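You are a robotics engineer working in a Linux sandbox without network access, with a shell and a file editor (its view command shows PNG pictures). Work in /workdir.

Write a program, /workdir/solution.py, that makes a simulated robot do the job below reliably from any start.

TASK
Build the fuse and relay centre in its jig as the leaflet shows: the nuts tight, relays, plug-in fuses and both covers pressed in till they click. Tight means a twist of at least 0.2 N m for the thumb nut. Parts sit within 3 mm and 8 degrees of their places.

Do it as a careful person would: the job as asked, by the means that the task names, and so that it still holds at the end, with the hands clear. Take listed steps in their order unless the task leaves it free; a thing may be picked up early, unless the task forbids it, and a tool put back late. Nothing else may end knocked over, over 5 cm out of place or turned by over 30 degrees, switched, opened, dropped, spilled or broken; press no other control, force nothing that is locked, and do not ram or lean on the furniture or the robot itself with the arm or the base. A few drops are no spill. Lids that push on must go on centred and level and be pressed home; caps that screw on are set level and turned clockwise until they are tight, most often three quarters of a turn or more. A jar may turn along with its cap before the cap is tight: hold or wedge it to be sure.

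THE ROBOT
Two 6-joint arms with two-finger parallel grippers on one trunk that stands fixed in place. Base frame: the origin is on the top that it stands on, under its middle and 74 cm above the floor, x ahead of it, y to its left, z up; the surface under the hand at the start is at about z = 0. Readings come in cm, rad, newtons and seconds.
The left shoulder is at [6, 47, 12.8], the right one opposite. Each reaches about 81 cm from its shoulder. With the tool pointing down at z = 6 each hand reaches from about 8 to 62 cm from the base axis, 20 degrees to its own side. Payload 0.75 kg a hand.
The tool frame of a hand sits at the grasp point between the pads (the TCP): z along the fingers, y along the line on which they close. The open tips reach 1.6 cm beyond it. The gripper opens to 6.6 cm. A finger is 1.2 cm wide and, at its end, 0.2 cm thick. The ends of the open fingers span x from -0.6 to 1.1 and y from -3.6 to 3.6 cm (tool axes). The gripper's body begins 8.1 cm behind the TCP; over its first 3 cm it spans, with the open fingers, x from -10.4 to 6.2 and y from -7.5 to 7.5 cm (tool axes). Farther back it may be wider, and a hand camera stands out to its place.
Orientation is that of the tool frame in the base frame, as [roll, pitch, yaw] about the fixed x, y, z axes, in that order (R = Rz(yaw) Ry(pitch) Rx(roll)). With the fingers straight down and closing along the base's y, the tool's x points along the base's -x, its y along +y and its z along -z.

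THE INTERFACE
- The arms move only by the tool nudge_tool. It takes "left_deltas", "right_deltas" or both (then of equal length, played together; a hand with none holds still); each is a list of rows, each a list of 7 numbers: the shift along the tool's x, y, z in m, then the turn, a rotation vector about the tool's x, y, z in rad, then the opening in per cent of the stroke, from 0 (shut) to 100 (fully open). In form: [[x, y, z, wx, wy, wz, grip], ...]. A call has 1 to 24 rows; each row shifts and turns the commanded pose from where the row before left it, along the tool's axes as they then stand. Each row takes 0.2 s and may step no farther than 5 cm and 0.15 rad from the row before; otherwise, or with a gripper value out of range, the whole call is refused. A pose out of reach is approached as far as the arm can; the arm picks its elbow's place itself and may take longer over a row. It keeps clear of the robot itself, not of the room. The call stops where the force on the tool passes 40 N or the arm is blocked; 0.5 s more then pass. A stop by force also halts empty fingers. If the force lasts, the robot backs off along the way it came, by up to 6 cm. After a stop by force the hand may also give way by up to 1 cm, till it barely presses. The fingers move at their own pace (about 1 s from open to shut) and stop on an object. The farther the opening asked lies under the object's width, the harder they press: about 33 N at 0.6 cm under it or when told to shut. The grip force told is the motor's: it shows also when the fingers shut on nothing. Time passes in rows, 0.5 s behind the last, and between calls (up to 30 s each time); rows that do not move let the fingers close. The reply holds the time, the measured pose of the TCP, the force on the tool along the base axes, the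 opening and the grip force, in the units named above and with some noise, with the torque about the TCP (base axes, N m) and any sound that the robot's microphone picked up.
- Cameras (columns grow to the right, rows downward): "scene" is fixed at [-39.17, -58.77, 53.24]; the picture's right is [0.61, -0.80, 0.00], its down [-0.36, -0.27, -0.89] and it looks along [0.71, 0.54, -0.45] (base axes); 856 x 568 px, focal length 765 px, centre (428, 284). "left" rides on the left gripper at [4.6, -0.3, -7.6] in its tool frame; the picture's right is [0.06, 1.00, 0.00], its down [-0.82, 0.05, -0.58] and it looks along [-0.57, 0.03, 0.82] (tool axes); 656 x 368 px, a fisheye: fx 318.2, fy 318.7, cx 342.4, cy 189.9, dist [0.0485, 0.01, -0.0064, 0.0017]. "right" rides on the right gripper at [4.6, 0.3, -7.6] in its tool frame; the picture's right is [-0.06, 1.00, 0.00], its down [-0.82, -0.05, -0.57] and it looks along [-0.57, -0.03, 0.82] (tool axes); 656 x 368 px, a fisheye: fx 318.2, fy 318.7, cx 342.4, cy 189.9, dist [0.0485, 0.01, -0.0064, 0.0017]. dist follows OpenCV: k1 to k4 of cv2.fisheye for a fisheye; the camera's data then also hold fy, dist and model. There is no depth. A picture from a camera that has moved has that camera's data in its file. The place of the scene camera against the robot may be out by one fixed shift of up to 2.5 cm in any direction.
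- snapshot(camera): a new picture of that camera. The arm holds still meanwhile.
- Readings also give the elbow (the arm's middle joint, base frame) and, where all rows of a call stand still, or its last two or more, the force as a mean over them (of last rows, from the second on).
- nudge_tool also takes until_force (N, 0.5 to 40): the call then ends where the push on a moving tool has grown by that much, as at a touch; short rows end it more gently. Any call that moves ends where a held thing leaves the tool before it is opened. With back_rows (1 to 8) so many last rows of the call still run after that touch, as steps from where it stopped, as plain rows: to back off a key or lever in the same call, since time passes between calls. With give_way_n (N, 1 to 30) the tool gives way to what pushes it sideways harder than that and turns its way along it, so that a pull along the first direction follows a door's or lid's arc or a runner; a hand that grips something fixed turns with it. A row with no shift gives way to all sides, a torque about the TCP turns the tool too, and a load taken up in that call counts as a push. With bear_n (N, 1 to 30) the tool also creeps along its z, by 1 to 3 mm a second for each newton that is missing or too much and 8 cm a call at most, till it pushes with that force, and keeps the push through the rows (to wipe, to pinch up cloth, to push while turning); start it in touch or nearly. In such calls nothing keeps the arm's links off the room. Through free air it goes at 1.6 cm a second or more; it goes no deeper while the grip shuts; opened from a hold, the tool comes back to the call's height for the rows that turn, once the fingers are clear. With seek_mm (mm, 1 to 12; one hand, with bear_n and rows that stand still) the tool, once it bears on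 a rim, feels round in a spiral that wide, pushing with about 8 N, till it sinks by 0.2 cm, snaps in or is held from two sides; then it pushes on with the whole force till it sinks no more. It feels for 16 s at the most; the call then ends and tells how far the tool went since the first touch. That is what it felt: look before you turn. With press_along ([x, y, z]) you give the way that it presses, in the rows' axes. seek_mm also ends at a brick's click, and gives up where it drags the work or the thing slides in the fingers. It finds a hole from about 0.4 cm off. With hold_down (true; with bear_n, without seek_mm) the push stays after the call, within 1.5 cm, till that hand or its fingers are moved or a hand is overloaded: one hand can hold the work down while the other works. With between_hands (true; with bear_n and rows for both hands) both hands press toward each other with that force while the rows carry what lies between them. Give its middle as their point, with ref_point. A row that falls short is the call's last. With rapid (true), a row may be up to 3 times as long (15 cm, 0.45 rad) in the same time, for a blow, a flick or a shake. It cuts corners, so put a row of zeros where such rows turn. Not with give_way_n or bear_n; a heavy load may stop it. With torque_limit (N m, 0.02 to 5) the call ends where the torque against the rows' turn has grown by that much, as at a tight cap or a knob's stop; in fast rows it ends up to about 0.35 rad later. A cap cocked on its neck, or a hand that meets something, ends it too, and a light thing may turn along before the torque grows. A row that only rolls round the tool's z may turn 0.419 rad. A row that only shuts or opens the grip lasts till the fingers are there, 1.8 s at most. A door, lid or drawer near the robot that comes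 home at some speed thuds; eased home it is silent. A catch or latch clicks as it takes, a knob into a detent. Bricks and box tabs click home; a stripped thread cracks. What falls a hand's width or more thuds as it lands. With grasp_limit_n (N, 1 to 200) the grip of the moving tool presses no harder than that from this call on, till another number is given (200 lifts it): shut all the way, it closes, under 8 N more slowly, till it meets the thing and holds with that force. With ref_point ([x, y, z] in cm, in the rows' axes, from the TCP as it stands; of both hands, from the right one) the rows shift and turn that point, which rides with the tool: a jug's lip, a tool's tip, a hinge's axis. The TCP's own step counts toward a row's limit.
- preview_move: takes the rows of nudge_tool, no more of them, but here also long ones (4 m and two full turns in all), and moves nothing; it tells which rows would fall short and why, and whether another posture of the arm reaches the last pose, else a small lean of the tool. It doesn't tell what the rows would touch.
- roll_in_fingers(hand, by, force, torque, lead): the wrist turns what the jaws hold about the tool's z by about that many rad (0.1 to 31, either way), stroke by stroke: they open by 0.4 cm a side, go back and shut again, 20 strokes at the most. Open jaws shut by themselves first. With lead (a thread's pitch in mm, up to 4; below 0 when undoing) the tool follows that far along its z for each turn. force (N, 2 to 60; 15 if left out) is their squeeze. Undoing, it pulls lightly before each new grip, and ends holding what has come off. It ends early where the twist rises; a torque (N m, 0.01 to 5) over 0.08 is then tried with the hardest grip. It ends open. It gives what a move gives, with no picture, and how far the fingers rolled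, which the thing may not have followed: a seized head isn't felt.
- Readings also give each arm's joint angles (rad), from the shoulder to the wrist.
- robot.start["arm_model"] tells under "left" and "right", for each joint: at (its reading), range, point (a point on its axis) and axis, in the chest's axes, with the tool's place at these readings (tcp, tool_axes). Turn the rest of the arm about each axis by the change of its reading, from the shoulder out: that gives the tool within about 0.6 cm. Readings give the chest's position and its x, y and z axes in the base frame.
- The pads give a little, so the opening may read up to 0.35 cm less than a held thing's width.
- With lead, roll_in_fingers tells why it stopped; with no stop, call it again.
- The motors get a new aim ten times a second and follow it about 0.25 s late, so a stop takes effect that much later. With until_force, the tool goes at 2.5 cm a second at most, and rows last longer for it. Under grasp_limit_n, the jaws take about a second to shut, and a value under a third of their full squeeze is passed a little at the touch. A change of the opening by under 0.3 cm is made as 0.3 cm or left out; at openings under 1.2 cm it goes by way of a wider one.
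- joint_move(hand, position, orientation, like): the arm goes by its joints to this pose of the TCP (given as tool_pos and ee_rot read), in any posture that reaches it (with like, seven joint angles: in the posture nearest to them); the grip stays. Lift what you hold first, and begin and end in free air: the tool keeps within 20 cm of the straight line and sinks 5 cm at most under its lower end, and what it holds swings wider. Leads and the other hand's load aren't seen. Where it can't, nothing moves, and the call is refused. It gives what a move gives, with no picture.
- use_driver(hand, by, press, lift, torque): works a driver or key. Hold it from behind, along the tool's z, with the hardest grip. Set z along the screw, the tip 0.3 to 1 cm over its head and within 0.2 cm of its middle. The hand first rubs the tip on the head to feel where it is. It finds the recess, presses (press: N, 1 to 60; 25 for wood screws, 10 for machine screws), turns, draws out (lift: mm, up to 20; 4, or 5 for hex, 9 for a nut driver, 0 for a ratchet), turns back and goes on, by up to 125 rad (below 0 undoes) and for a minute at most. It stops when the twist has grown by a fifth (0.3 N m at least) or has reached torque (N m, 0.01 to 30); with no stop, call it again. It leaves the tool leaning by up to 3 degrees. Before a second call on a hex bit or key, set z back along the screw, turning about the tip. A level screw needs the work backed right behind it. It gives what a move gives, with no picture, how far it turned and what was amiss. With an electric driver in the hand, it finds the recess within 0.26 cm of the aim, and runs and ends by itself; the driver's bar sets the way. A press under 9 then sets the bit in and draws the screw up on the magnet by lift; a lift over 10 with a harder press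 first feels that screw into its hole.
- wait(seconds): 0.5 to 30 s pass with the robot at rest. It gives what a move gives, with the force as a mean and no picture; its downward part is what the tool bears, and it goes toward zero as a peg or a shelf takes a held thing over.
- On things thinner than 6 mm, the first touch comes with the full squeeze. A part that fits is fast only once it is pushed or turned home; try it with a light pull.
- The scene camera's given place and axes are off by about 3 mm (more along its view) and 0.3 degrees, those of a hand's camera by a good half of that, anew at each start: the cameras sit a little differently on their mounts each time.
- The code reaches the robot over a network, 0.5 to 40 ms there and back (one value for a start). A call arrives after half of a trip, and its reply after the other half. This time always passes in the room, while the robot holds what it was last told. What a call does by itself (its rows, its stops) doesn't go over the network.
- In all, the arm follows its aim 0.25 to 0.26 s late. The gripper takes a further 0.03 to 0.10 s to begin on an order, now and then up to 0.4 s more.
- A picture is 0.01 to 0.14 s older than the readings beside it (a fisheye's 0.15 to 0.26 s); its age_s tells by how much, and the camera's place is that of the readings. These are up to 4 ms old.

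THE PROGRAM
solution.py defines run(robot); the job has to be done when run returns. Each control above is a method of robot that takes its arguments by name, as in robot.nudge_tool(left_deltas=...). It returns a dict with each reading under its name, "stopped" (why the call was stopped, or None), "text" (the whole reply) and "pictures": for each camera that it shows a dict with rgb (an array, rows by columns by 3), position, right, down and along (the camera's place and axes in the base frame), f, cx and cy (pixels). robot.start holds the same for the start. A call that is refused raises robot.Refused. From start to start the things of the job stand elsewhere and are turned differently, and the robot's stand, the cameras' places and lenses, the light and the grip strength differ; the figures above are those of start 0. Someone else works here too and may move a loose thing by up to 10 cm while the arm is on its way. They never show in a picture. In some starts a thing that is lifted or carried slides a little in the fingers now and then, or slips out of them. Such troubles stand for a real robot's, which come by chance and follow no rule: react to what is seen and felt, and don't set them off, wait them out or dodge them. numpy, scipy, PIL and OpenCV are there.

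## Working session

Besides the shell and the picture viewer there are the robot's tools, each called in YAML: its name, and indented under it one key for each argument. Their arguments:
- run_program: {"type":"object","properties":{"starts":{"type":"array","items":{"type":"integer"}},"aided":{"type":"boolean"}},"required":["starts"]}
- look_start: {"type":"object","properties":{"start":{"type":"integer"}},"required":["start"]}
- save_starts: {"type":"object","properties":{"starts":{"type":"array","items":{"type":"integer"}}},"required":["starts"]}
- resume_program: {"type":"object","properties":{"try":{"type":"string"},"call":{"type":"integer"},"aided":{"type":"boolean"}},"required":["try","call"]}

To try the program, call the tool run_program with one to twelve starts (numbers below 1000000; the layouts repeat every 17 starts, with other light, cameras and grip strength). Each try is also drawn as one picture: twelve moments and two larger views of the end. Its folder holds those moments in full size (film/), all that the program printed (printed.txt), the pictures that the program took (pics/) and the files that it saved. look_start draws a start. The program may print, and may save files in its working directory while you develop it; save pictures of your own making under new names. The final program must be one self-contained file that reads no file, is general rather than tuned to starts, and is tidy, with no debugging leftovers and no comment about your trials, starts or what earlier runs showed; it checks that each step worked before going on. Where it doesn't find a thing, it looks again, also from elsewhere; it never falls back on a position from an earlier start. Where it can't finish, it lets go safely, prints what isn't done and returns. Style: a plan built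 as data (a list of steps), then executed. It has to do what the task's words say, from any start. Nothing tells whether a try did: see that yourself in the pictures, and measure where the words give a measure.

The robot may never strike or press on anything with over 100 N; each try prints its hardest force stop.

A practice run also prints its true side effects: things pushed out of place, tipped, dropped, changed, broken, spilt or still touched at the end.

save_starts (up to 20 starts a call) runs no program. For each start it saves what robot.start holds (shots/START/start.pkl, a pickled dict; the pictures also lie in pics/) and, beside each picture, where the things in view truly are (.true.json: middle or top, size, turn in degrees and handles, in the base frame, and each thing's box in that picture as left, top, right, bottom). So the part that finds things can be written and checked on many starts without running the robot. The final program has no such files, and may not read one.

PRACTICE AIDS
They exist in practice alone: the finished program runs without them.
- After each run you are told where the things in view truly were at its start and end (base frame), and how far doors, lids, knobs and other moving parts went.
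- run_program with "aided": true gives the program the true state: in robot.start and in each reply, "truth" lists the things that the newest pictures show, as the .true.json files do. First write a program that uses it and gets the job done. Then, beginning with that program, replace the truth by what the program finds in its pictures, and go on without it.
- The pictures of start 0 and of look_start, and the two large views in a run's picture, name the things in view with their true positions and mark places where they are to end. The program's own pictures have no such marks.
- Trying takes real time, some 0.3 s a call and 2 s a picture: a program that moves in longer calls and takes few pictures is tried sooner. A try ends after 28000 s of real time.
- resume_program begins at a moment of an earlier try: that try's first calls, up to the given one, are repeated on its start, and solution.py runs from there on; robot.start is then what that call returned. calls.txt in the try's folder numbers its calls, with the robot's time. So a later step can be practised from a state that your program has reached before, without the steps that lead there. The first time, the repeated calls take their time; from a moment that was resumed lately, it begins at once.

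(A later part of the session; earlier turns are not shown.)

```bash
cd /workdir; cat src/10_geom.py src/20_view.py src/30_shapes.py
```

```text
import copy
import functools
import math
from collections import namedtuple

import cv2
import numpy as np
from scipy import ndimage, optimize
from scipy.spatial.transform import Rotation

# Lengths are in cm, angles in rad, poses are 4 x 4 matrices.
DEG = math.pi / 180
UP = np.array([0.0, 0.0, 1.0])


# ---------------------------------------------------------------- geometry

def shift(x=0.0, y=0.0, z=0.0):
    pose = np.eye(4)
    pose[:3, 3] = x, y, z
    return pose


def _about(i, j, angle):
    pose = np.eye(4)
    pose[i, i] = pose[j, j] = math.cos(angle)
    pose[j, i] = math.sin(angle)
    pose[i, j] = -pose[j, i]
    return pose


def rot_x(angle):
    return _about(1, 2, angle)


def rot_y(angle):
    return _about(2, 0, angle)


def rot_z(angle):
    return _about(0, 1, angle)


def make_pose(rotation, position):
    pose = np.eye(4)
    pose[:3, :3] = rotation[:3, :3]
    pose[:3, 3] = position
    return pose


def inv(pose):
    return make_pose(pose[:3, :3].T, -pose[:3, :3].T @ pose[:3, 3])


def apply(pose, points):
    return np.asarray(points, float) @ pose[:3, :3].T + pose[:3, 3]


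def from_twist(twist):
    """The pose that a shift (first three numbers) and a rotation vector (last three) give."""
    return make_pose(cv2.Rodrigues(np.asarray(twist[3:], float))[0], twist[:3])


def to_twist(pose):
    return np.concatenate([pose[:3, 3], Rotation.from_matrix(pose[:3, :3]).as_rotvec()])


def between(a, b, share):
    return a @ from_twist(to_twist(inv(a) @ b) * share)


def raised(pose, height):
    return shift(z=height) @ pose


def unit(vector):
    vector = np.asarray(vector, float)
    return vector / (np.linalg.norm(vector, axis=-1, keepdims=True) + 1e-12)


def norm(vector):
    return float(np.linalg.norm(vector))


def wrap(angle):
    return (angle + math.pi) % (2 * math.pi) - math.pi


def heading(vector):
    return math.atan2(vector[1], vector[0])


def angle_between(a, b):
    return math.acos(float(np.clip(unit(a) @ unit(b), -1, 1)))


def tool_down(position, yaw=0.0, tilt=0.0):
    """Fingers down, the camera looking toward yaw; a positive tilt swings the fingers that way too."""
    return shift(*position) @ rot_z(yaw) @ rot_y(math.pi - tilt)


class Kinematics:
    """A six-joint arm with a spherical wrist, sized from the robot's own arm model."""

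    def __init__(self, model, chest):
        points = np.array(model["point"]) + chest
        self.shoulder = points[1]
        upper = points[3] - points[1]
        self.upper = norm(upper)
        self.bend = math.atan2(norm(upper[:2]), upper[2]) - model["at"][1]
        self.bend = min(self.bend, -math.atan2(norm(upper[:2]), upper[2]) - model["at"][1], key=lambda b: abs(b - 0.2))
        self.fore = norm(points[5] - points[3])
        self.hand = norm(np.array(model["tcp"]) + chest - points[5])
        self.mirror = 1.0 if model["axis"][0][2] > 0 else -1.0
        self.limits = np.delete(np.array(model["range"]), 2, axis=0)

    def from_reading(self, angles):
        return np.delete(np.array(angles, float), 2) * [self.mirror, 1, 1, self.mirror, 1, self.mirror]

    def to_reading(self, q):
        return np.insert(q * [self.mirror, 1, 1, self.mirror, 1, self.mirror], 2, 0.0).tolist()

    def frames(self, q):
        """The frames of the six joints, and last that of the tool."""
        waist = shift(*self.shoulder) @ rot_z(q[0])
        shoulder = waist @ rot_y(q[1])
        elbow = shoulder @ shift(self.upper * math.sin(self.bend), 0, self.upper * math.cos(self.bend)) @ rot_y(q[2])
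        forearm = elbow @ shift(z=self.fore) @ rot_z(q[3])
        wrist = forearm @ rot_y(q[4])
        flange = wrist @ rot_z(q[5])
        return waist, shoulder, elbow, forearm, wrist, flange, flange @ shift(z=self.hand)

    def forward(self, q):
        return self.frames(q)[-1]

    def jacobian(self, q):
        """The tool's shift and turn in the base frame for a turn of each joint."""
        frames = self.frames(q)
        axes = np.array([frame[:3, k] for frame, k in zip(frames, (2, 1, 1, 2, 1, 2))])
        arms = np.array([frames[-1][:3, 3] - frame[:3, 3] for frame in frames[:6]])
        return np.vstack([np.cross(axes, arms).T, axes.T])

    def inverse(self, pose, near=None):
        """The elbow-up joint angles for a pose, or None; the wrist bends down unless near tells otherwise."""
        wrist = pose[:3, 3] - self.hand * pose[:3, 2] - self.shoulder
        reach = norm(wrist)
        cosine = (reach ** 2 - self.upper ** 2 - self.fore ** 2) / (2 * self.upper * self.fore)
        if abs(cosine) > 1:
            return None
        fold = math.acos(cosine)
        waist = heading(wrist)
        lean = math.atan2(math.hypot(*wrist[:2]), wrist[2])
        lean -= math.atan2(self.fore * math.sin(fold), self.upper + self.fore * cosine)
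        rest = (rot_z(waist) @ rot_y(lean + fold))[:3, :3].T @ pose[:3, :3]
        q = np.array([waist, lean - self.bend, fold + self.bend, math.atan2(rest[1, 2], rest[0, 2]),
                      math.acos(np.clip(rest[2, 2], -1, 1)), math.atan2(rest[2, 1], -rest[2, 0])])
        if near is not None:
            if abs(wrap(q[3] - near[3])) > math.pi / 2 and q[4] < 0.5:
                q[3:] = q[3] + math.pi, -q[4], q[5] + math.pi
            q = near + wrap(q - near)
        return q

    def margin(self, q):
        return float(np.min(np.minimum(q - self.limits[:, 0], self.limits[:, 1] - q)))
# ---------------------------------------------------------------- pictures

def without_cast(rgb):
    """A picture without its colour cast, judged by its large, nearly grey parts."""
    pixels = rgb[::4, ::4].reshape(-1, 3).astype(np.float32) + 1
    level = pixels.mean(1)
    greyish = (np.ptp(pixels, axis=1) < 0.35 * level) & (level > 45) & (pixels.max(1) < 245)
    cast = np.median(pixels[greyish] / level[greyish, None], axis=0) if greyish.sum() > 200 else np.ones(3)
    return np.uint8(np.minimum(rgb / np.float32(cast) + 0.5, 255))


class View:
    """One picture with its lens; pose is the camera's place, with x right, y down and z along."""

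    def __init__(self, data):
        self.image = without_cast(np.asarray(data["rgb"]))
        self.grey = np.uint8(self.image.mean(2) + 0.5)
        self.height, self.width = self.grey.shape
        self.focal = np.array([data["f"], data.get("fy", data["f"])], float)
        self.centre = np.array([data["cx"], data["cy"]], float) - 0.5
        self.dist = np.array(data["dist"], float) if data.get("model") == "fisheye" else None
        u, _, vt = np.linalg.svd(np.array([data["right"], data["down"], data["along"]], float).T)
        self.read_pose = make_pose(u @ vt, data["position"])
        self.pose = self.read_pose.copy()
        rows, columns = np.ogrid[:self.height, :self.width]
        self.free = self.in_lens = np.uint8(np.hypot(columns - self.centre[0], rows - self.centre[1]) < 1.12 * self.focal[0])

    def _warp(self, theta):
        t2, k = theta * theta, self.dist
        return theta * (1 + t2 * (k[0] + t2 * (k[1] + t2 * (k[2] + t2 * k[3]))))

    def lens(self, points):
        """Pixels of points given in the camera's frame."""
        flat, depth = points[..., :2], points[..., 2]
        if self.dist is None:
            return flat / np.maximum(depth, 1e-3)[..., None] * self.focal + self.centre
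        radius = np.sqrt(flat[..., 0] ** 2 + flat[..., 1] ** 2) + 1e-9
        return flat * (self._warp(np.arctan2(radius, depth)) / radius)[..., None] * self.focal + self.centre

    def project(self, points):
        return self.lens(apply(inv(self.pose), points))

    def rays(self, pixels):
        flat = (np.asarray(pixels, float) - self.centre) / self.focal
        if self.dist is None:
            return unit(np.concatenate([flat, np.ones_like(flat[..., :1])], -1)) @ self.pose[:3, :3].T
        radius = np.linalg.norm(flat, axis=-1, keepdims=True) + 1e-9
        grid = np.linspace(0, 1.5, 300)
        theta = np.interp(radius, self._warp(grid), grid)
        return np.concatenate([flat / radius * np.sin(theta), np.cos(theta)], -1) @ self.pose[:3, :3].T

    def on_level(self, pixels, height):
        rays = self.rays(pixels)
        return self.pose[:3, 3] + rays * ((height - self.pose[2, 3]) / np.minimum(rays[..., 2:], -1e-3))

    def steepness(self, points):
        """The sine of the angle at which the camera looks down on points."""
        return unit(self.pose[:3, 3] - points)[..., 2]

    def inside(self, pixels, margin=2):
        return ((pixels[..., 0] > margin) & (pixels[..., 0] < self.width - 1 - margin)
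                & (pixels[..., 1] > margin) & (pixels[..., 1] < self.height - 1 - margin))

    def shows(self, pixels):
        columns = np.clip(pixels[..., 0], 0, self.width - 1).astype(int)
        rows = np.clip(pixels[..., 1], 0, self.height - 1).astype(int)
        return self.inside(pixels) & (self.free[rows, columns] > 0)

    def cover(self, solids):
        """A mask of the pixels that these solids fill."""
        mask = np.zeros((self.height, self.width), np.uint8)
        for solid in solids:
            n = solid.sides
            faces = [list(range(n)), list(range(n, 2 * n))] + [[i, (i + 1) % n, n + (i + 1) % n, n + i] for i in range(n)]
            shares = np.linspace(0, 1, 6 if n <= 6 else 2)[:-1, None]
            for face in faces:
                corners = solid.corners[face]
                ring = (corners[:, None] + (np.roll(corners, -1, 0) - corners)[:, None] * shares).reshape(-1, 3)
                cv2.fillPoly(mask, [np.int32(np.clip(self.project(ring), -3000, 3000) * 8)], 1, shift=3)
        return mask

    def unmasked(self):
        other = copy.copy(self)
        other.free = self.in_lens
        return other


def sample(image, pixels):
    """The image's values at these pixels, for an array of pixels of any shape."""
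    flat = pixels.reshape(-1, 2).astype(np.float32)
    count = len(flat)
    flat = np.concatenate([flat, np.zeros((256 - count % 256, 2), np.float32)]).reshape(-1, 256, 2)
    values = cv2.remap(image, flat, None, cv2.INTER_LINEAR, borderMode=cv2.BORDER_REPLICATE)
    return np.float32(values).reshape((-1,) + image.shape[2:])[:count].reshape(pixels.shape[:-1] + image.shape[2:])


def level_grid(x_range, y_range, height, step):
    xs, ys = np.meshgrid(np.arange(*x_range, step), np.arange(*y_range, step), indexing="ij")
    return np.stack([xs, ys, np.full_like(xs, height)], -1)
# ---------------------------------------------------------------- shapes

# How each paint shows at an outline: the mix of red, green and blue that is higher inside than outside.
PROBES = {
    "red": (1.0, -0.5, -0.5), "orange": (1.0, -0.1, -0.9), "copper": (1.3, -0.3, -1.0),
    "yellow": (0.5, 0.5, -1.0), "green": (-0.8, 1.2, -0.4), "blue": (-1.0, -0.1, 1.1),
    "purple": (0.4, -1.3, 0.9), "dark": (-0.5, -0.5, -0.5), "bright": (0.5, 0.5, 0.5),
    "tint": (-4.0, 1.7, 2.3), "plain": (0.0, 0.0, 0.0),
}


class Solid:
    """A convex prism over an outline that runs counterclockwise; its top may have another, parallel outline."""

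    def __init__(self, outline, bottom, top, paint="plain", weight=1.0, top_outline=None):
        self.sides = len(outline)
        self.corners = np.vstack([np.c_[outline, np.full(self.sides, bottom)],
                                  np.c_[outline if top_outline is None else top_outline, np.full(self.sides, top)]])
        self.paint, self.weight = paint, weight

    def moved(self, pose):
        other = copy.copy(self)
        other.corners = apply(pose, self.corners)
        return other

    def planes(self):
        """Outward normals and distances of the side faces, then of the bottom and the top."""
        low, high = self.corners[:self.sides], self.corners[self.sides:]
        normals = unit(np.cross(np.roll(low, -1, 0) - low, high - low))
        axis = unit(np.cross(low[1] - low[0], low[2] - low[1]))
        normals = np.vstack([normals, -axis, axis])
        return normals, np.sum(normals * np.vstack([low, low[0], high[0]]), 1)

    def edges(self):
        """Each edge's ends, the normals of its two faces, and whether it only shows as an outline."""
        normals, n = self.planes()[0], self.sides
        for i in range(n):
            j = (i + 1) % n
            yield self.corners[i], self.corners[j], normals[i], normals[n], False
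            yield self.corners[n + i], self.corners[n + j], normals[i], normals[n + 1], False
            yield self.corners[j], self.corners[n + j], normals[i], normals[j], normals[i] @ normals[j] > 0.8


def span(extent):
    """A range; a single number is a size about zero."""
    return (-extent / 2, extent / 2) if np.isscalar(extent) else sorted(extent)


def rectangle(x, y):
    (x0, x1), (y0, y1) = span(x), span(y)
    return np.array([(x0, y0), (x1, y0), (x1, y1), (x0, y1)], float)


def block(x, y, z, paint="plain", weight=1.0):
    return Solid(rectangle(x, y), *span(z), paint, weight)


def circle(x, y, radius, count=20):
    turns = np.arange(count) * 2 * math.pi / count
    return np.c_[x + radius * np.cos(turns), y + radius * np.sin(turns)]


def disc(x, y, radius, z, paint="plain", weight=1.0, top_radius=None):
    return Solid(circle(x, y, radius), *z, paint, weight, circle(x, y, top_radius or radius))


def surface_points(solids, step):
    """Points along the edges of solids, about step apart."""
    corners = np.vstack([solid.corners for solid in solids if solid.sides <= 6] + [np.zeros((0, 3))])
    points = np.vstack([np.linspace(a, b, int(norm(b - a) / step) + 2) for solid in solids for a, b, *_ in solid.edges()])
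    points = points[np.unique(np.round(points / (0.6 * step)), axis=0, return_index=True)[1]]
    return np.unique(np.round(np.vstack([corners, points]), 3), axis=0)


class Bodies:
    """Several solids, for asking what they hide and how far points are from them."""

    def __init__(self, solids=()):
        planes = [solid.planes() for solid in solids]
        self.normals = np.vstack([p[0] for p in planes] + [np.zeros((0, 3))])
        self.offsets = np.concatenate([p[1] for p in planes] + [np.zeros(0)])
        self.firsts = np.cumsum([0] + [len(p[1]) for p in planes])[:-1]

    def moved(self, pose, grow=0.0):
        other = copy.copy(self)
        other.normals = self.normals @ pose[:3, :3].T
        other.offsets = self.offsets + other.normals @ pose[:3, 3] + grow
        return other

    def distance(self, points):
        if not len(self.firsts):
            return np.full(len(points), 99.0)
        return np.maximum.reduceat(points @ self.normals.T - self.offsets, self.firsts, axis=1).min(1)

    def hide(self, points, eye):
        if not len(self.firsts) or not len(points):
            return np.zeros(len(points), bool)
        start = points @ self.normals.T - self.offsets + 0.015
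        fall = start - (self.normals @ eye - self.offsets + 0.015)
        crossing = start / np.where(np.abs(fall) < 1e-9, 1e-9, fall)
        enter = np.maximum.reduceat(np.where(fall >= 0, crossing, 0.0), self.firsts, axis=1)
        leave = np.minimum.reduceat(np.where(fall < 0, crossing, 1.0), self.firsts, axis=1)
        return (np.maximum(enter, 0.0) < leave).any(1)


class Shape:
    """A rigid thing as the cameras see it: solids, marks drawn on their faces, and printed labels.

    A mark is (outline, height, paint, facing); the paint tells how its inside differs from the face.
    A label is (x, y, z, half height, half width).
    """

    def __init__(self, solids, marks=(), labels=(), step=0.3):
        self.solids = list(solids)
        self.opaque = self.solids[0].paint != "tint"
        self.bodies = Bodies(self.solids)
        self.labels = np.array(labels, float).reshape(-1, 5)
        self.holes = [outline.mean(0) for outline, _, paint, _ in marks if paint == "dark" and len(outline) == 4]
        self.corners = np.vstack([solid.corners for solid in self.solids])
        self.low, self.high = self.corners.min(0), self.corners.max(0)
        self.radius = float(np.linalg.norm(self.corners, axis=1).max())
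        rows = []
        for solid in self.solids:
            if solid.weight > 0:
                rows += [(*edge, solid.corners.mean(0), solid.paint, solid.weight) for edge in solid.edges()]
        for outline, height, paint, facing in marks:
            ring = np.c_[outline, np.full(len(outline), height)]
            for a, b in zip(ring, np.roll(ring, -1, 0)):
                rows.append((a, b, facing * UP, -facing * UP, None, ring.mean(0), paint, 1.0))
        counts = [max(1, round(norm(row[1] - row[0]) / step)) for row in rows]
        shares = np.concatenate([(np.arange(n) + 0.5) / n for n in counts] + [np.zeros(0)])[:, None]

        def column(values):
            return np.repeat(np.array(values), counts, axis=0)

        if rows:
            starts, ends = column([row[0] for row in rows]), column([row[1] for row in rows])
            self.points = starts + (ends - starts) * shares
            self.tangents = unit(ends - starts)
            self.faces = column([row[2:4] for row in rows])
            self.is_mark = column([row[4] is None for row in rows])
            self.is_smooth = column([bool(row[4]) for row in rows])
            self.middles = column([row[5] for row in rows])
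            self.probes = column([PROBES[row[6]] for row in rows])
            lengths = column([min(1.0, norm(row[1] - row[0]) / step) for row in rows])
            self.weights = column([row[7] for row in rows]) * lengths

    def at(self, pose):
        return [solid.moved(pose) for solid in self.solids]

    def seen_from(self, eye):
        """The edge points that show from a place in the shape's own frame, and which of them are outlines."""
        facing = np.einsum("nij,nj->ni", self.faces, unit(eye - self.points))
        outline = facing[:, 0] * facing[:, 1] < 0
        shown = np.where(self.is_mark, facing[:, 0] > 0.15, outline | ((facing.min(1) > 0.12) & ~self.is_smooth))
        index = np.flatnonzero(shown)
        index = index[~self.bodies.hide(self.points[index], eye)]
        return index, outline[index]


class Thing:
    """A shape at a place."""

    def __init__(self, shape, pose):
        self.shape, self.pose = shape, pose

    @property
    def bodies(self):
        return self.shape.bodies.moved(self.pose)

    def near(self, point, distance):
        local = apply(inv(self.pose), point)
        return norm(local - np.clip(local, self.shape.low, self.shape.high)) < distance


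def clearance(things, points, margins=0.0, most=3.0):
    """How much farther than their margins the points are from the things."""
    margins = np.broadcast_to(margins, len(points))
    low, high = points.min(0), points.max(0)
    for thing in things:
        middle = thing.pose[:3, 3]
        if norm(middle - np.clip(middle, low, high)) < thing.shape.radius + most + margins.max():
            local = (points - middle) @ thing.pose[:3, :3]
            near = np.maximum(thing.shape.low - local, local - thing.shape.high).max(1) < most + margins
            if near.any():
                most = min(most, float(np.min(thing.shape.bodies.distance(local[near]) - margins[near])))
    return most


# ---------------------------------------------------------------- fitting shapes to pictures

def trace_edges(view, shape, pose, reach, hiders=()):
    """Looks across each visible edge for the picture's own edge.

    Gives the points, the directions looked in, how many pixels off each edge was found, its weight
    by the model and how clear it is (0 to 1).
    """
    eye = view.pose[:3, 3]
    index, outline = shape.seen_from(apply(inv(pose), eye))
    points = apply(pose, shape.points[index])
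    pixels = view.project(points)
    keep = view.shows(pixels)
    for bodies in hiders:
        keep[keep] = ~bodies.hide(points[keep], eye)
    index, outline, points, pixels = index[keep], outline[keep], points[keep], pixels[keep]
    along = view.project(points + 0.05 * shape.tangents[index] @ pose[:3, :3].T) - pixels
    foreshortening = np.linalg.norm(along, axis=1) / 0.05 * np.linalg.norm(points - eye, axis=1) / view.focal[0]
    along = unit(along)
    across = np.c_[-along[:, 1], along[:, 0]]
    inward = view.project(points + 0.02 * (apply(pose, shape.middles[index]) - points)) - pixels
    across *= np.where(np.sum(across * inward, 1) > 0, 1.0, -1.0)[:, None]
    steps = np.arange(-reach - 1.5, reach + 1.6, 0.5)
    grid = (pixels[:, None, None] + steps[None, :, None, None] * across[:, None, None]
            + np.array([-1.5, 0.0, 1.5])[None, None, :, None] * along[:, None, None])
    profile = sample(view.image, grid).mean(2)
    slope = ndimage.gaussian_filter1d(profile, 1.5, axis=1, order=1, mode="nearest")[:, 2:-2] * 2
    level = ndimage.uniform_filter1d(profile.mean(2), 7, axis=1, mode="nearest")[:, 2:-2]
    steps = steps[2:-2]
    probes = shape.probes[index] * outline[:, None]
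    response = np.where(probes.any(1)[:, None], np.einsum("nsc,nc->ns", slope, probes), np.linalg.norm(slope, axis=2))
    peaks = (response[:, 1:-1] >= response[:, :-2]) & (response[:, 1:-1] > response[:, 2:])
    strength = np.clip(response / (0.07 * level + 2.5), 0, None)[:, 1:-1]
    clarity = strength ** 2 / (1 + strength ** 2) * peaks
    best = np.argmax(clarity * np.exp(-0.5 * (steps[1:-1] / reach) ** 2), axis=1)
    rows = np.arange(len(best))
    before, top, after = (response[rows, best + k] for k in range(3))
    offsets = steps[best + 1] + 0.25 * np.clip((before - after) / np.minimum(before - 2 * top + after, -1e-6), -1, 1)
    weights = shape.weights[index] * np.where(outline, 1.0, 0.4) * np.minimum(foreshortening, 1.0)
    return points, across, offsets, weights, clarity[rows, best]


def trace_labels(view, shape, pose, hiders=()):
    """The same for white labels on a dark face, by their centres of brightness."""
    points, across, offsets = [], [], []
    for x, y, z, half_x, half_y in shape.labels:
        middle = np.array([x, y, z])
        window = level_grid((-half_x - 0.18, half_x + 0.181), (-half_y - 0.18, half_y + 0.181), 0.0, 0.06).reshape(-1, 3)
        window -= window.mean(0)
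        probe = apply(pose, middle + window[::7])
        if not view.shows(view.project(probe)).all() or any(b.hide(probe, view.pose[:3, 3]).any() for b in hiders):
            continue
        found = middle.copy()
        for _ in range(3):
            values = sample(view.grey, view.project(apply(pose, found + window)))
            low, high = np.percentile(values, (15, 97))
            ink = np.clip(values - low - 0.25 * (high - low), 0, None) + 1e-6
            found = found + ink @ window / ink.sum()
        spread = np.sqrt(ink @ window[:, :2] ** 2 / ink.sum()) / (half_x, half_y)
        if high > 1.7 * low and norm(found - middle) < 0.4 and np.all((spread > 0.45) & (spread < 0.78)):
            points += [apply(pose, middle)] * 2
            across += [(1.0, 0.0), (0.0, 1.0)]
            offsets += list(view.project(apply(pose, found)) - view.project(points[-1]))
    count = len(offsets)
    return np.reshape(points, (-1, 3)), np.reshape(across, (-1, 2)), np.array(offsets), np.full(count, 6.0), np.ones(count)


class Fit:
    """A fitted pose; score is the share of the visible edges found in place, seen is how much was visible."""

    def __init__(self, pose, score, seen, information):
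        self.pose, self.score, self.seen, self.information = pose, score, seen, information


def fit_shape(views, shape, pose, frame, spread, reaches=(6, 4, 2.5, 2), hiders=(), start=None):
    """Moves a shape onto its edges in the pictures. It may leave pose by about spread along and about frame's axes."""
    stiffness = np.diag(1 / np.square(spread))
    back = inv(frame)
    current = pose if start is None else start
    score, seen, information = 0.0, 0.0, stiffness
    for reach in reaches:
        jacobians, found = [], []
        for view in views:
            traces = [trace_edges(view, shape, current, reach, hiders), trace_labels(view, shape, current, hiders)]
            points, across, *rest = (np.concatenate(part) for part in zip(*traces))
            pixels = view.project(points)
            slopes = np.stack([np.sum((view.project(points + 0.01 * axis) - pixels) * across, 1) / 0.01
                               for axis in frame[:3, :3].T], 1)
            jacobians.append(np.hstack([slopes, np.cross(apply(back, points), slopes)]))
            found.append(rest)
        jacobian = np.vstack(jacobians)
        offsets, weights, clarity = (np.concatenate(part) for part in zip(*found))
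        if len(offsets) < 6:
            return Fit(current, 0.0, 0.0, stiffness)
        gone = to_twist(back @ current @ inv(pose) @ frame)
        step = np.zeros(6)
        for width in np.linspace(reach, max(0.7, reach / 4), 5):
            trust = weights * clarity / (1 + ((offsets - jacobian @ step) / width) ** 2) ** 2 / max(1.0, reach / 2) ** 2
            information = jacobian.T @ (jacobian * trust[:, None])
            step = np.linalg.solve(information + stiffness, jacobian.T @ (trust * offsets) - stiffness @ gone)
        current = frame @ from_twist(step) @ back @ current
        seen = float(weights.sum())
        score = float(weights @ (clarity * np.exp(-0.5 * (offsets - jacobian @ step) ** 2)) / (seen + 1e-6))
    return Fit(current, score, seen, information)
```

```bash
cd /workdir; cat src/40_things.py src/45_kinds.py src/50_arm.py
```

```text
# ---------------------------------------------------------------- the hand

def _tapered(low, high, paint="dark", weight=0.0):
    """A solid between two level rectangles, each given as (x range, y range, z)."""
    return Solid(rectangle(*low[:2]), low[2], high[2], paint, weight, rectangle(*high[:2]))


# A finger's cross-sections from its root to its tip: x range, y range outward from the pad, z.
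FINGER = [((-2.0, 2.0), (0.62, 2.8), -7.5), ((-2.8, 2.8), (0.62, 2.8), -5.6), ((-2.8, 2.8), (0.62, 2.8), -4.9),
          ((-2.2, 2.2), (0.55, 2.4), -4.2), ((-1.49, 1.56), (0.36, 1.85), -2.3), ((-0.17, 0.82), (-0.01, 0.16), 1.44)]
HAND_BODY = [block((-3.5, 2.3), 15.0, (-10.5, -8.1)), block((2.3, 6.3), 2.4, (-10.5, -7.6)),
             block((-11.5, -3.5), 5.2, (-14.0, -9.8)), block(7.0, 7.0, (-22.0, -10.5))]


def finger_solids(opening, grow=0.0):
    solids = []
    for side in (1, -1):
        cuts = [((x0 - grow, x1 + grow), (side * (opening / 2 + y0 - grow), side * (opening / 2 + y1 + grow)), z)
                for (x0, x1), (y0, y1), z in FINGER]
        cuts[-1] = (*cuts[-1][:2], cuts[-1][2] + grow)
        solids += [_tapered(a, b, weight=float(b is cuts[-1])) for a, b in zip(cuts, cuts[1:])]
    return solids


FINGER_POINTS = surface_points(finger_solids(0.0)[:len(FINGER) - 1], 0.7)
TIP_CORNERS = np.array([(x, 0.0, FINGER[-1][2]) for x in FINGER[-1][0]])
BODY_POINTS = surface_points(HAND_BODY, 1.8)


def hand_points(opening):
    finger = FINGER_POINTS + (0.0, opening / 2, 0.0)
    return np.vstack([finger, finger * (1, -1, 1), BODY_POINTS])


# The room that each of these points is given: little at the fingertips, more behind them.
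HAND_MARGINS = 0.08 + 0.06 * (FINGER[-1][2] - hand_points(0.0)[:, 2])


# ---------------------------------------------------------------- the fuse box

# The box's frame: origin on the table, x toward the far row, y toward the studs.
DECK, LEDGE = 3.7, 2.75
ROW = 2.6
STUD_COLUMNS = (11.2, 6.1)
WASHER_TOP, STUD_TOP = 4.12, 5.72
POCKET_COLUMNS = (0.24, -3.97, -7.08, -9.68, -12.28)
POCKET_SIZES = ((3.03, 2.83), (2.43, 1.73), (3.14, 1.13), (3.14, 1.13), (3.14, 1.13))


def box_shape():
    solids = [block(10.38, (3.43, 13.74), (LEDGE, DECK)), block(10.38, (-13.74, 2.67), (LEDGE, DECK)),
              block(11.22, 28.44, (0.9, LEDGE), "dark", 0.5), block(15.4, 32.0, (0.0, 0.9), weight=0.0)]
    marks, labels = [], []
    for side in (1, -1):
        for y in STUD_COLUMNS:
            solids += [disc(side * ROW, y, 0.92, (DECK, WASHER_TOP), "bright", 2.0),
                       disc(side * ROW, y, 0.4, (WASHER_TOP, STUD_TOP), "bright")]
        for y, size in zip(POCKET_COLUMNS, POCKET_SIZES):
            marks.append((rectangle(*size) + (side * ROW, y), DECK, "dark", 1))
            labels.append((side * 0.49, y, DECK, 0.31, 0.5))
        labels.append((side * ROW, 8.7, DECK, 0.35, 1.15))
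        for end in (1, -1):
            solids += [block((side * 5.83, side * 6.64), (end * 11.5, end * 15.23), (0.9, 2.23), "blue"),
                       block((side * 3.0, side * 5.83), (end * 14.41, end * 15.23), (0.9, 2.23), "blue")]
    return Shape(solids, marks, labels, 0.4)


BOX = box_shape()


# ---------------------------------------------------------------- what else stands on the table

POLE = Shape([disc(0, 0, 6.0, (0.0, 5.2), weight=0.0), disc(0, 0, 4.8, (5.2, 13.0), weight=0.0), block((-12, 2.5), 5.0, (13.0, 70.0), weight=0.0)])
ARM_BASE = Shape([disc(0, 0, 11.5, (0.0, 1.5), weight=0.0), disc(0, 0, 9.6, (1.5, 17.0), weight=0.0)])


def pocket_tray_shape():
    sizes = [(3.09, 2.88)] * 2 + [(2.5, 1.79)] * 2 + [(3.18, 1.18)] * 6
    marks = [(rectangle(*size) + (5.0 * (i // 3) - 7.5, 5.0 - 5.0 * (i % 3)), 2.36, "dark", 1) for i, size in enumerate(sizes)]
    return Shape([block(21.0, 16.0, (0.0, 2.36), "bright")], marks, step=0.5)


def peg_tray_shape():
    solids = [block(20.9, 18.9, (0.0, 0.75), "bright")]
    solids += [Solid(rectangle(1.55, 2.4) + (x, 5.42), 0.75, 1.5, "bright") for x in (5.65, 0.42)]
    solids += [Solid(rectangle(2.3, 1.1) + (x, y), 0.75, 1.5, "bright") for x in (6.05, 0.0) for y in (-0.83, -6.21)]
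    solids += [disc(-7.0, y, 0.32, (0.75, 1.55), "dark") for y in (-6.93, -2.31, 2.31, 6.93)]
    return Shape(solids, step=0.4)


def leaflet_shape():
    board = Solid(rectangle((-9.4, -9.1), 42.15), 0.17, 26.2, "bright", top_outline=rectangle((5.1, 5.4), 42.15))
    return Shape([block(18.5, 42.15, (0.0, 0.17), "bright"), board], step=0.7)


POCKET_TRAY, PEG_TRAY, LEAFLET = pocket_tray_shape(), peg_tray_shape(), leaflet_shape()
# Until the leaflet has been found, the hands keep out of all the room in which it may stand.
FAR_SIDE = Shape([Solid(rectangle((46, 72), 58), 0, 30, weight=0.0, top_outline=rectangle((61, 72), 58))])
# ---------------------------------------------------------------- the loose parts

TIP = np.array([0.32, 0.0, 1.5])
UPRIGHT, ON_FACE, ON_EDGE, UPSIDE_DOWN = np.eye(4), rot_y(math.pi / 2), rot_x(math.pi / 2), rot_x(math.pi)
QUARTER_TURNS = [rest @ rot_z(yaw) for yaw in (0.0, math.pi / 2)
                 for rest in (UPRIGHT, UPSIDE_DOWN, ON_FACE, ON_FACE.T, ON_EDGE, ON_EDGE.T)]


class Grip:
    """A way to hold a part: the tool's pose in the part's frame. Only a final grip can fit the part."""

    def __init__(self, pose, width, cost, final):
        self.pose, self.width, self.cost, self.final = pose, width, cost, final


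class Kind:
    """A kind of part. Its frame is in its middle, with z up once it is fitted.

    core is the middle of what the fingers take. rests are the ways it lies, the likeliest first.
    turns are the turns about z that leave it looking the same.
    """

    def __init__(self, name, paint, shape, core, rests, grips, turns=2):
        self.name, self.paint, self.shape, self.rests, self.grips = name, paint, shape, rests, grips
        self.core = np.array([0.0, 0.0, core])
        self.turns = [rot_z(2 * math.pi * i / turns) for i in range(turns)]
        self.clear_score = 0.3 if not shape.opaque else 0.42 if paint == "plain" else 0.52
        self.points = surface_points(shape.solids, max(0.5, shape.radius / 6))

    def lying(self, rest, x, y, yaw, level=0.0):
        return shift(x, y, level - apply(rest, self.shape.corners)[:, 2].min()) @ rot_z(yaw) @ rest


def grips_around(core, sides, final_tilts, depths=(0.55, 0.4, 0.25, 0.15, 0.05, -0.05, -0.15)):
    """Grips from all round, for each (yaw, width, cost) of a pair of faces, with the tips so deep past the core."""
    return [Grip(tool_down((0, 0, core), yaw, tilt * DEG) @ shift(*(depth * UP - TIP)), width, cost + 1.5 * (depths[0] - depth),
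                 tilt in final_tilts)
            for yaw, width, cost in sides for tilt in sorted({*range(-180, 180, 15), *final_tilts}) for depth in depths]


def plug_kind(name, paint, size, body, pins):
    top = size[2] / 2
    solids = [block(*size[:2], (top - body, top), paint)] + [Solid(pin, 0.05 - top, top - body, weight=1.3) for pin in pins]
    sides = [(0.0, size[1], 0.0), (math.pi / 2, size[0], 0.8)]
    rests = [ON_FACE, ON_EDGE, UPRIGHT, UPSIDE_DOWN]
    core = top - body / 2
    return Kind(name, paint, Shape(solids, step=0.2), core, rests, grips_around(core + 0.15, sides, (0, -15, -30, -38, -45)))


def four_pins(x, y):
    return [circle(i * x, j * y, 0.14, 10) for i in (1, -1) for j in (1, -1)]


def fuse_kind(amps, paint):
    return plug_kind(f"{amps} A fuse", paint, (0.83, 2.9, 3.4), 2.17, [rectangle(0.08, 0.8) + (0, y) for y in (0.82, -0.82)])


def strip_kind(amps, paint):
    solids, marks = [block(2.64, 1.65, 1.22, paint)], []
    arc = [(2.55 + 0.9 * math.cos(a), 0.9 * math.sin(a)) for a in np.linspace(-2.25, 2.25, 15)]
    for end in (1, -1):
        solids += [disc(end * 2.55, 0, 0.9, (-0.32, -0.18), weight=0.0), block((end * 1.31, end * 2.55), 1.4, (-0.32, -0.18), weight=0.0)]
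        for outline in (end * np.array([(1.25, -0.7)] + arc + [(1.25, 0.7)]), circle(end * 2.55, 0, 0.44)):
            marks += [(outline, -0.18, "plain", 1), (outline, -0.32, "plain", -1)]
    grips = grips_around(0.15, [(0.0, 1.62, 0.0)], (0, -15, -30)) + grips_around(0.25, [(math.pi / 2, 2.62, 1.0)], ())
    return Kind(f"{amps} A strip fuse", paint, Shape(solids, marks, step=0.2), 0.0, [UPRIGHT, ON_EDGE, UPSIDE_DOWN], grips)


def busbar_kind():
    solids, marks = [block(1.58, 1.78, (0.36, 0.57), "copper")], []
    for end in (1, -1):
        solids += [disc(0, end * 2.6, 1.0, (-0.7, -0.49), "copper"), block(1.58, (end * 0.89, end * 2.6), (-0.7, -0.49), "copper"),
                   block(1.58, (end * 0.68, end * 0.89), (-0.7, 0.36), "copper")]
        marks += [(circle(0, end * 2.6, 0.45), -0.49, "plain", 1), (circle(0, end * 2.6, 0.45), -0.7, "plain", -1)]
    grips = grips_around(0.3, [(0.0, 1.78, 0.0)], (0, -15, -30))
    return Kind("busbar", "copper", Shape(solids, marks, step=0.2), 0.0, [UPRIGHT, ON_FACE, UPSIDE_DOWN], grips)


def nut_kind():
    solids = [disc(0, 0, 1.3, (-0.1, 1.05), "red"), disc(0, 0, 0.76, (-1.02, -0.1), weight=0.7)]
    marks = [(circle(0, 0, 0.42), 1.05, "dark", 1), (circle(0, 0, 0.42), -1.02, "dark", -1)]
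    grips = grips_around(0.48, [(0.0, 2.6, 0.0)], (), (0.45, 0.25)) + [Grip(tool_down((0, 0, 0.1 + TIP[2])), 2.6, 0.0, True)]
    rests = [UPRIGHT, ON_FACE, rot_y(61 * DEG), UPSIDE_DOWN]
    return Kind("thumb nut", "red", Shape(solids, marks, step=0.2), 0.48, rests, grips, turns=24)


def cover_kind(name, paint, length, height):
    solids = [block(11.05, length, (-height / 2, height / 2), "tint"), block(1.35, 4.9, (height / 2, height / 2 + 1.75), paint, 1.5)]
    grips = [grip for grip in grips_around(height / 2 + 0.9, [(math.pi / 2, 1.35, 0.0)], (0, -15, 15), (0.5, 0.25)) if grip.final]
    return Kind(name, paint, Shape(solids), height / 2 + 0.9, [UPRIGHT], grips)


BUSBAR, NUT = busbar_kind(), nut_kind()
STRIP_150, STRIP_100 = strip_kind(150, "purple"), strip_kind(100, "bright")
POWER_RELAY = plug_kind("power relay", "dark", (2.58, 2.78, 3.6), 2.52, four_pins(0.5, 0.85))
MICRO_RELAY = plug_kind("micro relay", "plain", (1.48, 2.2, 3.5), 2.43, four_pins(0.3, 0.68))
FUSE_20, FUSE_30, FUSE_40, FUSE_60 = fuse_kind(20, "yellow"), fuse_kind(30, "green"), fuse_kind(40, "orange"), fuse_kind(60, "blue")
STUD_COVER, SOCKET_COVER = cover_kind("stud cover", "red", 11.05, 4.4), cover_kind("socket cover", "dark", 17.05, 3.45)
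COVERS = (STUD_COVER, SOCKET_COVER)


class Part(Thing):
    """One loose or fitted part, where it was last seen."""

    def __init__(self, kind, pose, score=0.0):
        super().__init__(kind.shape, pose)
        self.kind, self.score = kind, score
        self.fitted = False

    @property
    def core(self):
        return apply(self.pose, self.kind.core)
# ---------------------------------------------------------------- moving an arm

FULL_OPENING = 6.6
# How much torque a joint gives for each radian that it is kept from its aim, in N cm.
JOINT_STIFFNESS = 34000.0


class Trouble(Exception):
    """A step did not work; the bench is looked over and the step is tried again."""


class Stopped(Trouble):
    """The robot ended a move early."""


class Arm:
    """One arm with its camera.

    The joints sag and stick, so each is aimed past its goal by its slack, and they read wrong by
    offsets that calibrate() finds. All poses that go in or come out are true ones.
    """

    def __init__(self, robot, hand):
        self.robot, self.hand = robot, hand
        self.side = 1 if hand == "left" else -1
        self.read_kin = Kinematics(robot.start["arm_model"][hand], np.array(robot.start["chest position"]))
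        self.kin = copy.copy(self.read_kin)
        self.offsets = np.zeros(6)
        self.sounds = []
        self.read(robot.start)
        self.read_mount = inv(self.kin.forward(self.q)) @ View(robot.start["pictures"][hand]).read_pose
        self.mount = self.finger_mount = self.read_mount
        self.grip = FULL_OPENING
        self.bias = np.zeros(6)
        self.aim, self.aim_known = self.q, False
        self.held = self.in_hand = None

    def read(self, reply):
        """Takes over a reply; the joint readings are coarse, so they are made to agree with the tool's position."""
        rough = self.kin.from_reading(reply[self.hand + "_joint angles"])
        gap = reply[self.hand + "_tool_pos"] - self.read_kin.forward(rough)[:3, 3]
        self.q = rough + np.linalg.lstsq(self.read_kin.jacobian(rough)[:3], gap, rcond=0.03)[0]
        self.opening = reply[self.hand + "_grip_width"]
        self.force = np.array(reply[self.hand + "_ft_force"])
        self.torque = np.array(reply[self.hand + "_ft_torque"])
        self.sounds += [line for line in reply.get("text", "").splitlines() if line.startswith("heard")]
        self.reply = reply

    @property
    def joints(self):
        return self.q + self.offsets

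    @property
    def tool(self):
        return self.kin.forward(self.joints)

    def reach(self, pose):
        """Joint angles for a pose, or None unless the arm has room to move there."""
        q = self.kin.inverse(pose)
        if q is not None and self.kin.margin(q) > 0.15 and q[2] > 0.45 and 0.35 < q[4] < 2.05:
            return q
        return None

    @staticmethod
    def effort(q):
        """How awkward a posture is: the arm stretched, the wrist straight or folded, the forearm rolled."""
        return 2 * max(0.0, 0.85 - q[2]) + max(0.0, 0.7 - q[4]) + 2 * max(0.0, q[4] - 1.85) + 0.15 * abs(q[3]) + 0.05 * abs(q[5])

    def slack(self, q):
        """How far each joint sags from its aim, and how far to either side of that it sticks."""
        frames = self.kin.frames(q)
        reach = math.hypot(*(frames[4][:2, 3] - self.kin.shoulder[:2]))
        sag = np.array([0.0, 0.65 * reach - 6.0, 5.0, 0.0, 0.0, 0.0])
        stick = np.array([2.0, 0.22 * reach + 8.5, 9.0, 4.5, 6.5, 4.0])
        return sag / 1000 + self.bias, stick / 1000

    def nudge(self, steps, **options):
        """Plays steps of the tool, each a shift and a turn in its own axes."""
        percent = float(np.clip(self.grip / FULL_OPENING * 100, 0, 100))
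        rows = [[*(np.array(step[:3]) / 100).tolist(), *map(float, step[3:]), percent] for step in steps]
        for first in range(0, len(rows), 24):
            self.read(self.robot.nudge_tool(**{self.hand + "_deltas": rows[first:first + 24]}, **options))
            if self.reply["stopped"] or "out of reach" in self.reply["text"]:
                self.lose_aim()
                raise Stopped(self.reply["stopped"] or "the arm fell short")

    def drive(self, aims, rests=0, **options):
        """Takes the motors' aims through a list of joint angles."""
        steps, pending = [], list(aims)[::-1]
        while pending:
            step = to_twist(inv(self.kin.forward(self.aim)) @ self.kin.forward(pending[-1]))
            count = math.ceil(max(norm(step[:3]) / 4.5, norm(step[3:]) / 0.145))
            if count > 1:
                pending += list(np.linspace(pending[-1], self.aim, count + 1)[1:-1])
            else:
                steps.append(step)
                self.aim = pending.pop()
        self.nudge(steps + [np.zeros(6)] * rests, **options)

    def follow(self, path, free=True, **options):
        """Takes the joints through a list of angles. In free air, what they end off by is learnt for the next move."""
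        start = here = self.joints
        aims, sides = [self.aim], np.zeros(6)
        for goal in path:
            sides = np.where(np.abs(goal - here) > 6e-4, np.sign(goal - here), sides)
            sag, stick = self.slack(goal - self.offsets)
            aims.append(np.where(sides != 0, goal - self.offsets - sag + sides * stick, aims[-1]))
            here = goal
        self.drive(aims[1:], **options)
        if free:
            moved = (self.joints - start) * np.sign(here - start) > 0.003
            self.bias += np.where(moved, 0.7, np.where(sides != 0, 0.4, 0.0)) * np.clip(self.joints - here, -0.02, 0.02)

    def lose_aim(self):
        """Guesses the aim after a call in which the robot chose it."""
        self.bias = np.zeros(6)
        self.aim, self.aim_known = self.q - self.slack(self.q)[0], False

    def aim_anew(self):
        """Gives the arm a known aim again, where it stands in free air."""
        self.lose_aim()
        pose = self.read_kin.forward(self.aim)
        self.read(self.robot.joint_move(hand=self.hand, position=pose[:3, 3].tolist(), like=self.kin.to_reading(self.aim),
                                        orientation=Rotation.from_matrix(pose[:3, :3]).as_euler("xyz").tolist()))
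        self.aim_known = True

    def move(self, goal, step=3.0, **options):
        """Moves the tool straight to a pose."""
        path, origin = [self.joints], self.tool
        gap = to_twist(inv(origin) @ goal)
        count = int(max(norm(gap[:3]) / step, norm(gap[3:]) / 0.12)) + 1
        for share in np.arange(1, count + 1) / count:
            q = self.kin.inverse(origin @ from_twist(gap * share), path[-1])
            if q is None or self.kin.margin(q) < 0.02 or np.abs(q - path[-1]).max() > 0.6:
                raise Trouble("the arm cannot go straight there")
            path.append(q)
        self.follow(path[1:], **options)

    def lower(self, goal, heights, free=True):
        """Comes down toward a pose step by step, so that each joint keeps to one side of its slack."""
        for height in heights:
            self.move(raised(goal, height), 1.5, free=free)

    def rise(self, height):
        self.move(raised(self.tool, height), 1.5, free=False)

    def roll(self, angle, **options):
        count = int(abs(angle) / 0.4) + 1
        self.aim = self.aim + (0, 0, 0, 0, 0, angle)
        self.nudge([(0, 0, 0, 0, 0, angle / count)] * count, **options)

    def bear_down(self, touching, force):
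        """Pushes down with about this force, by aiming the shoulder and the elbow on from where they were at the touch."""
        levers = -self.kin.jacobian(self.joints)[2] * (0, 1, 1, 0, 0, 0)
        self.drive(np.linspace(self.aim, touching + levers * force / JOINT_STIFFNESS, 3)[1:])

    def feel_for_hole(self, force, radius):
        down = (self.tool[:3, :3].T @ -UP).tolist()
        self.nudge([np.zeros(6)] * 12, bear_n=force, seek_mm=10 * radius, press_along=down)
        self.lose_aim()

    def swing(self, start, goal):
        """Joint angles along the way on which all joints turn evenly."""
        coarse = [self.kin.forward(q) for q in np.linspace(start, goal, 9)]
        gaps = [to_twist(inv(a) @ b) for a, b in zip(coarse, coarse[1:])]
        count = int(8 * max(max(norm(gap[:3]) / 4.0, norm(gap[3:]) / 0.135) for gap in gaps)) + 1
        return list(np.linspace(start, goal, count + 1)[1:])

    def miss(self, goal, point=TIP):
        """How far a point of the tool still has to go."""
        return apply(goal, point) - apply(self.tool, point)

        self.grip = opening
        self.nudge([np.zeros(6)])

    def look(self):
        self.read(self.robot.wait(seconds=0.5))
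        view = View(self.robot.snapshot(camera=self.hand)["pictures"][self.hand])
        q = self.read_kin.inverse(view.read_pose @ inv(self.read_mount), self.q)
        view.q, view.opening = self.q if q is None else q, self.opening
        self.place(view)
        return view

    def place(self, view):
        """Gives a view its true pose and blanks out the fingers."""
        view.tool = self.kin.forward(view.q + self.offsets)
        view.pose = view.tool @ self.mount
        seen_tool = view.pose @ inv(self.finger_mount)
        fingers = [solid.moved(seen_tool) for solid in finger_solids(view.opening, 0.1)]
        view.free = view.in_lens & (1 - view.cover(fingers))


def viewpoint(point, distance, yaw, tilt):
    """The tool's pose that has a point in the camera's clear view, beyond the fingertips."""
    pose = tool_down((0, 0, 0), yaw, tilt)
    pose[:3, 3] = np.asarray(point) - apply(pose, np.array([4.6, 0.0, -7.6]) + distance * unit([-0.36, 0.0, 0.93]))
    return pose
```

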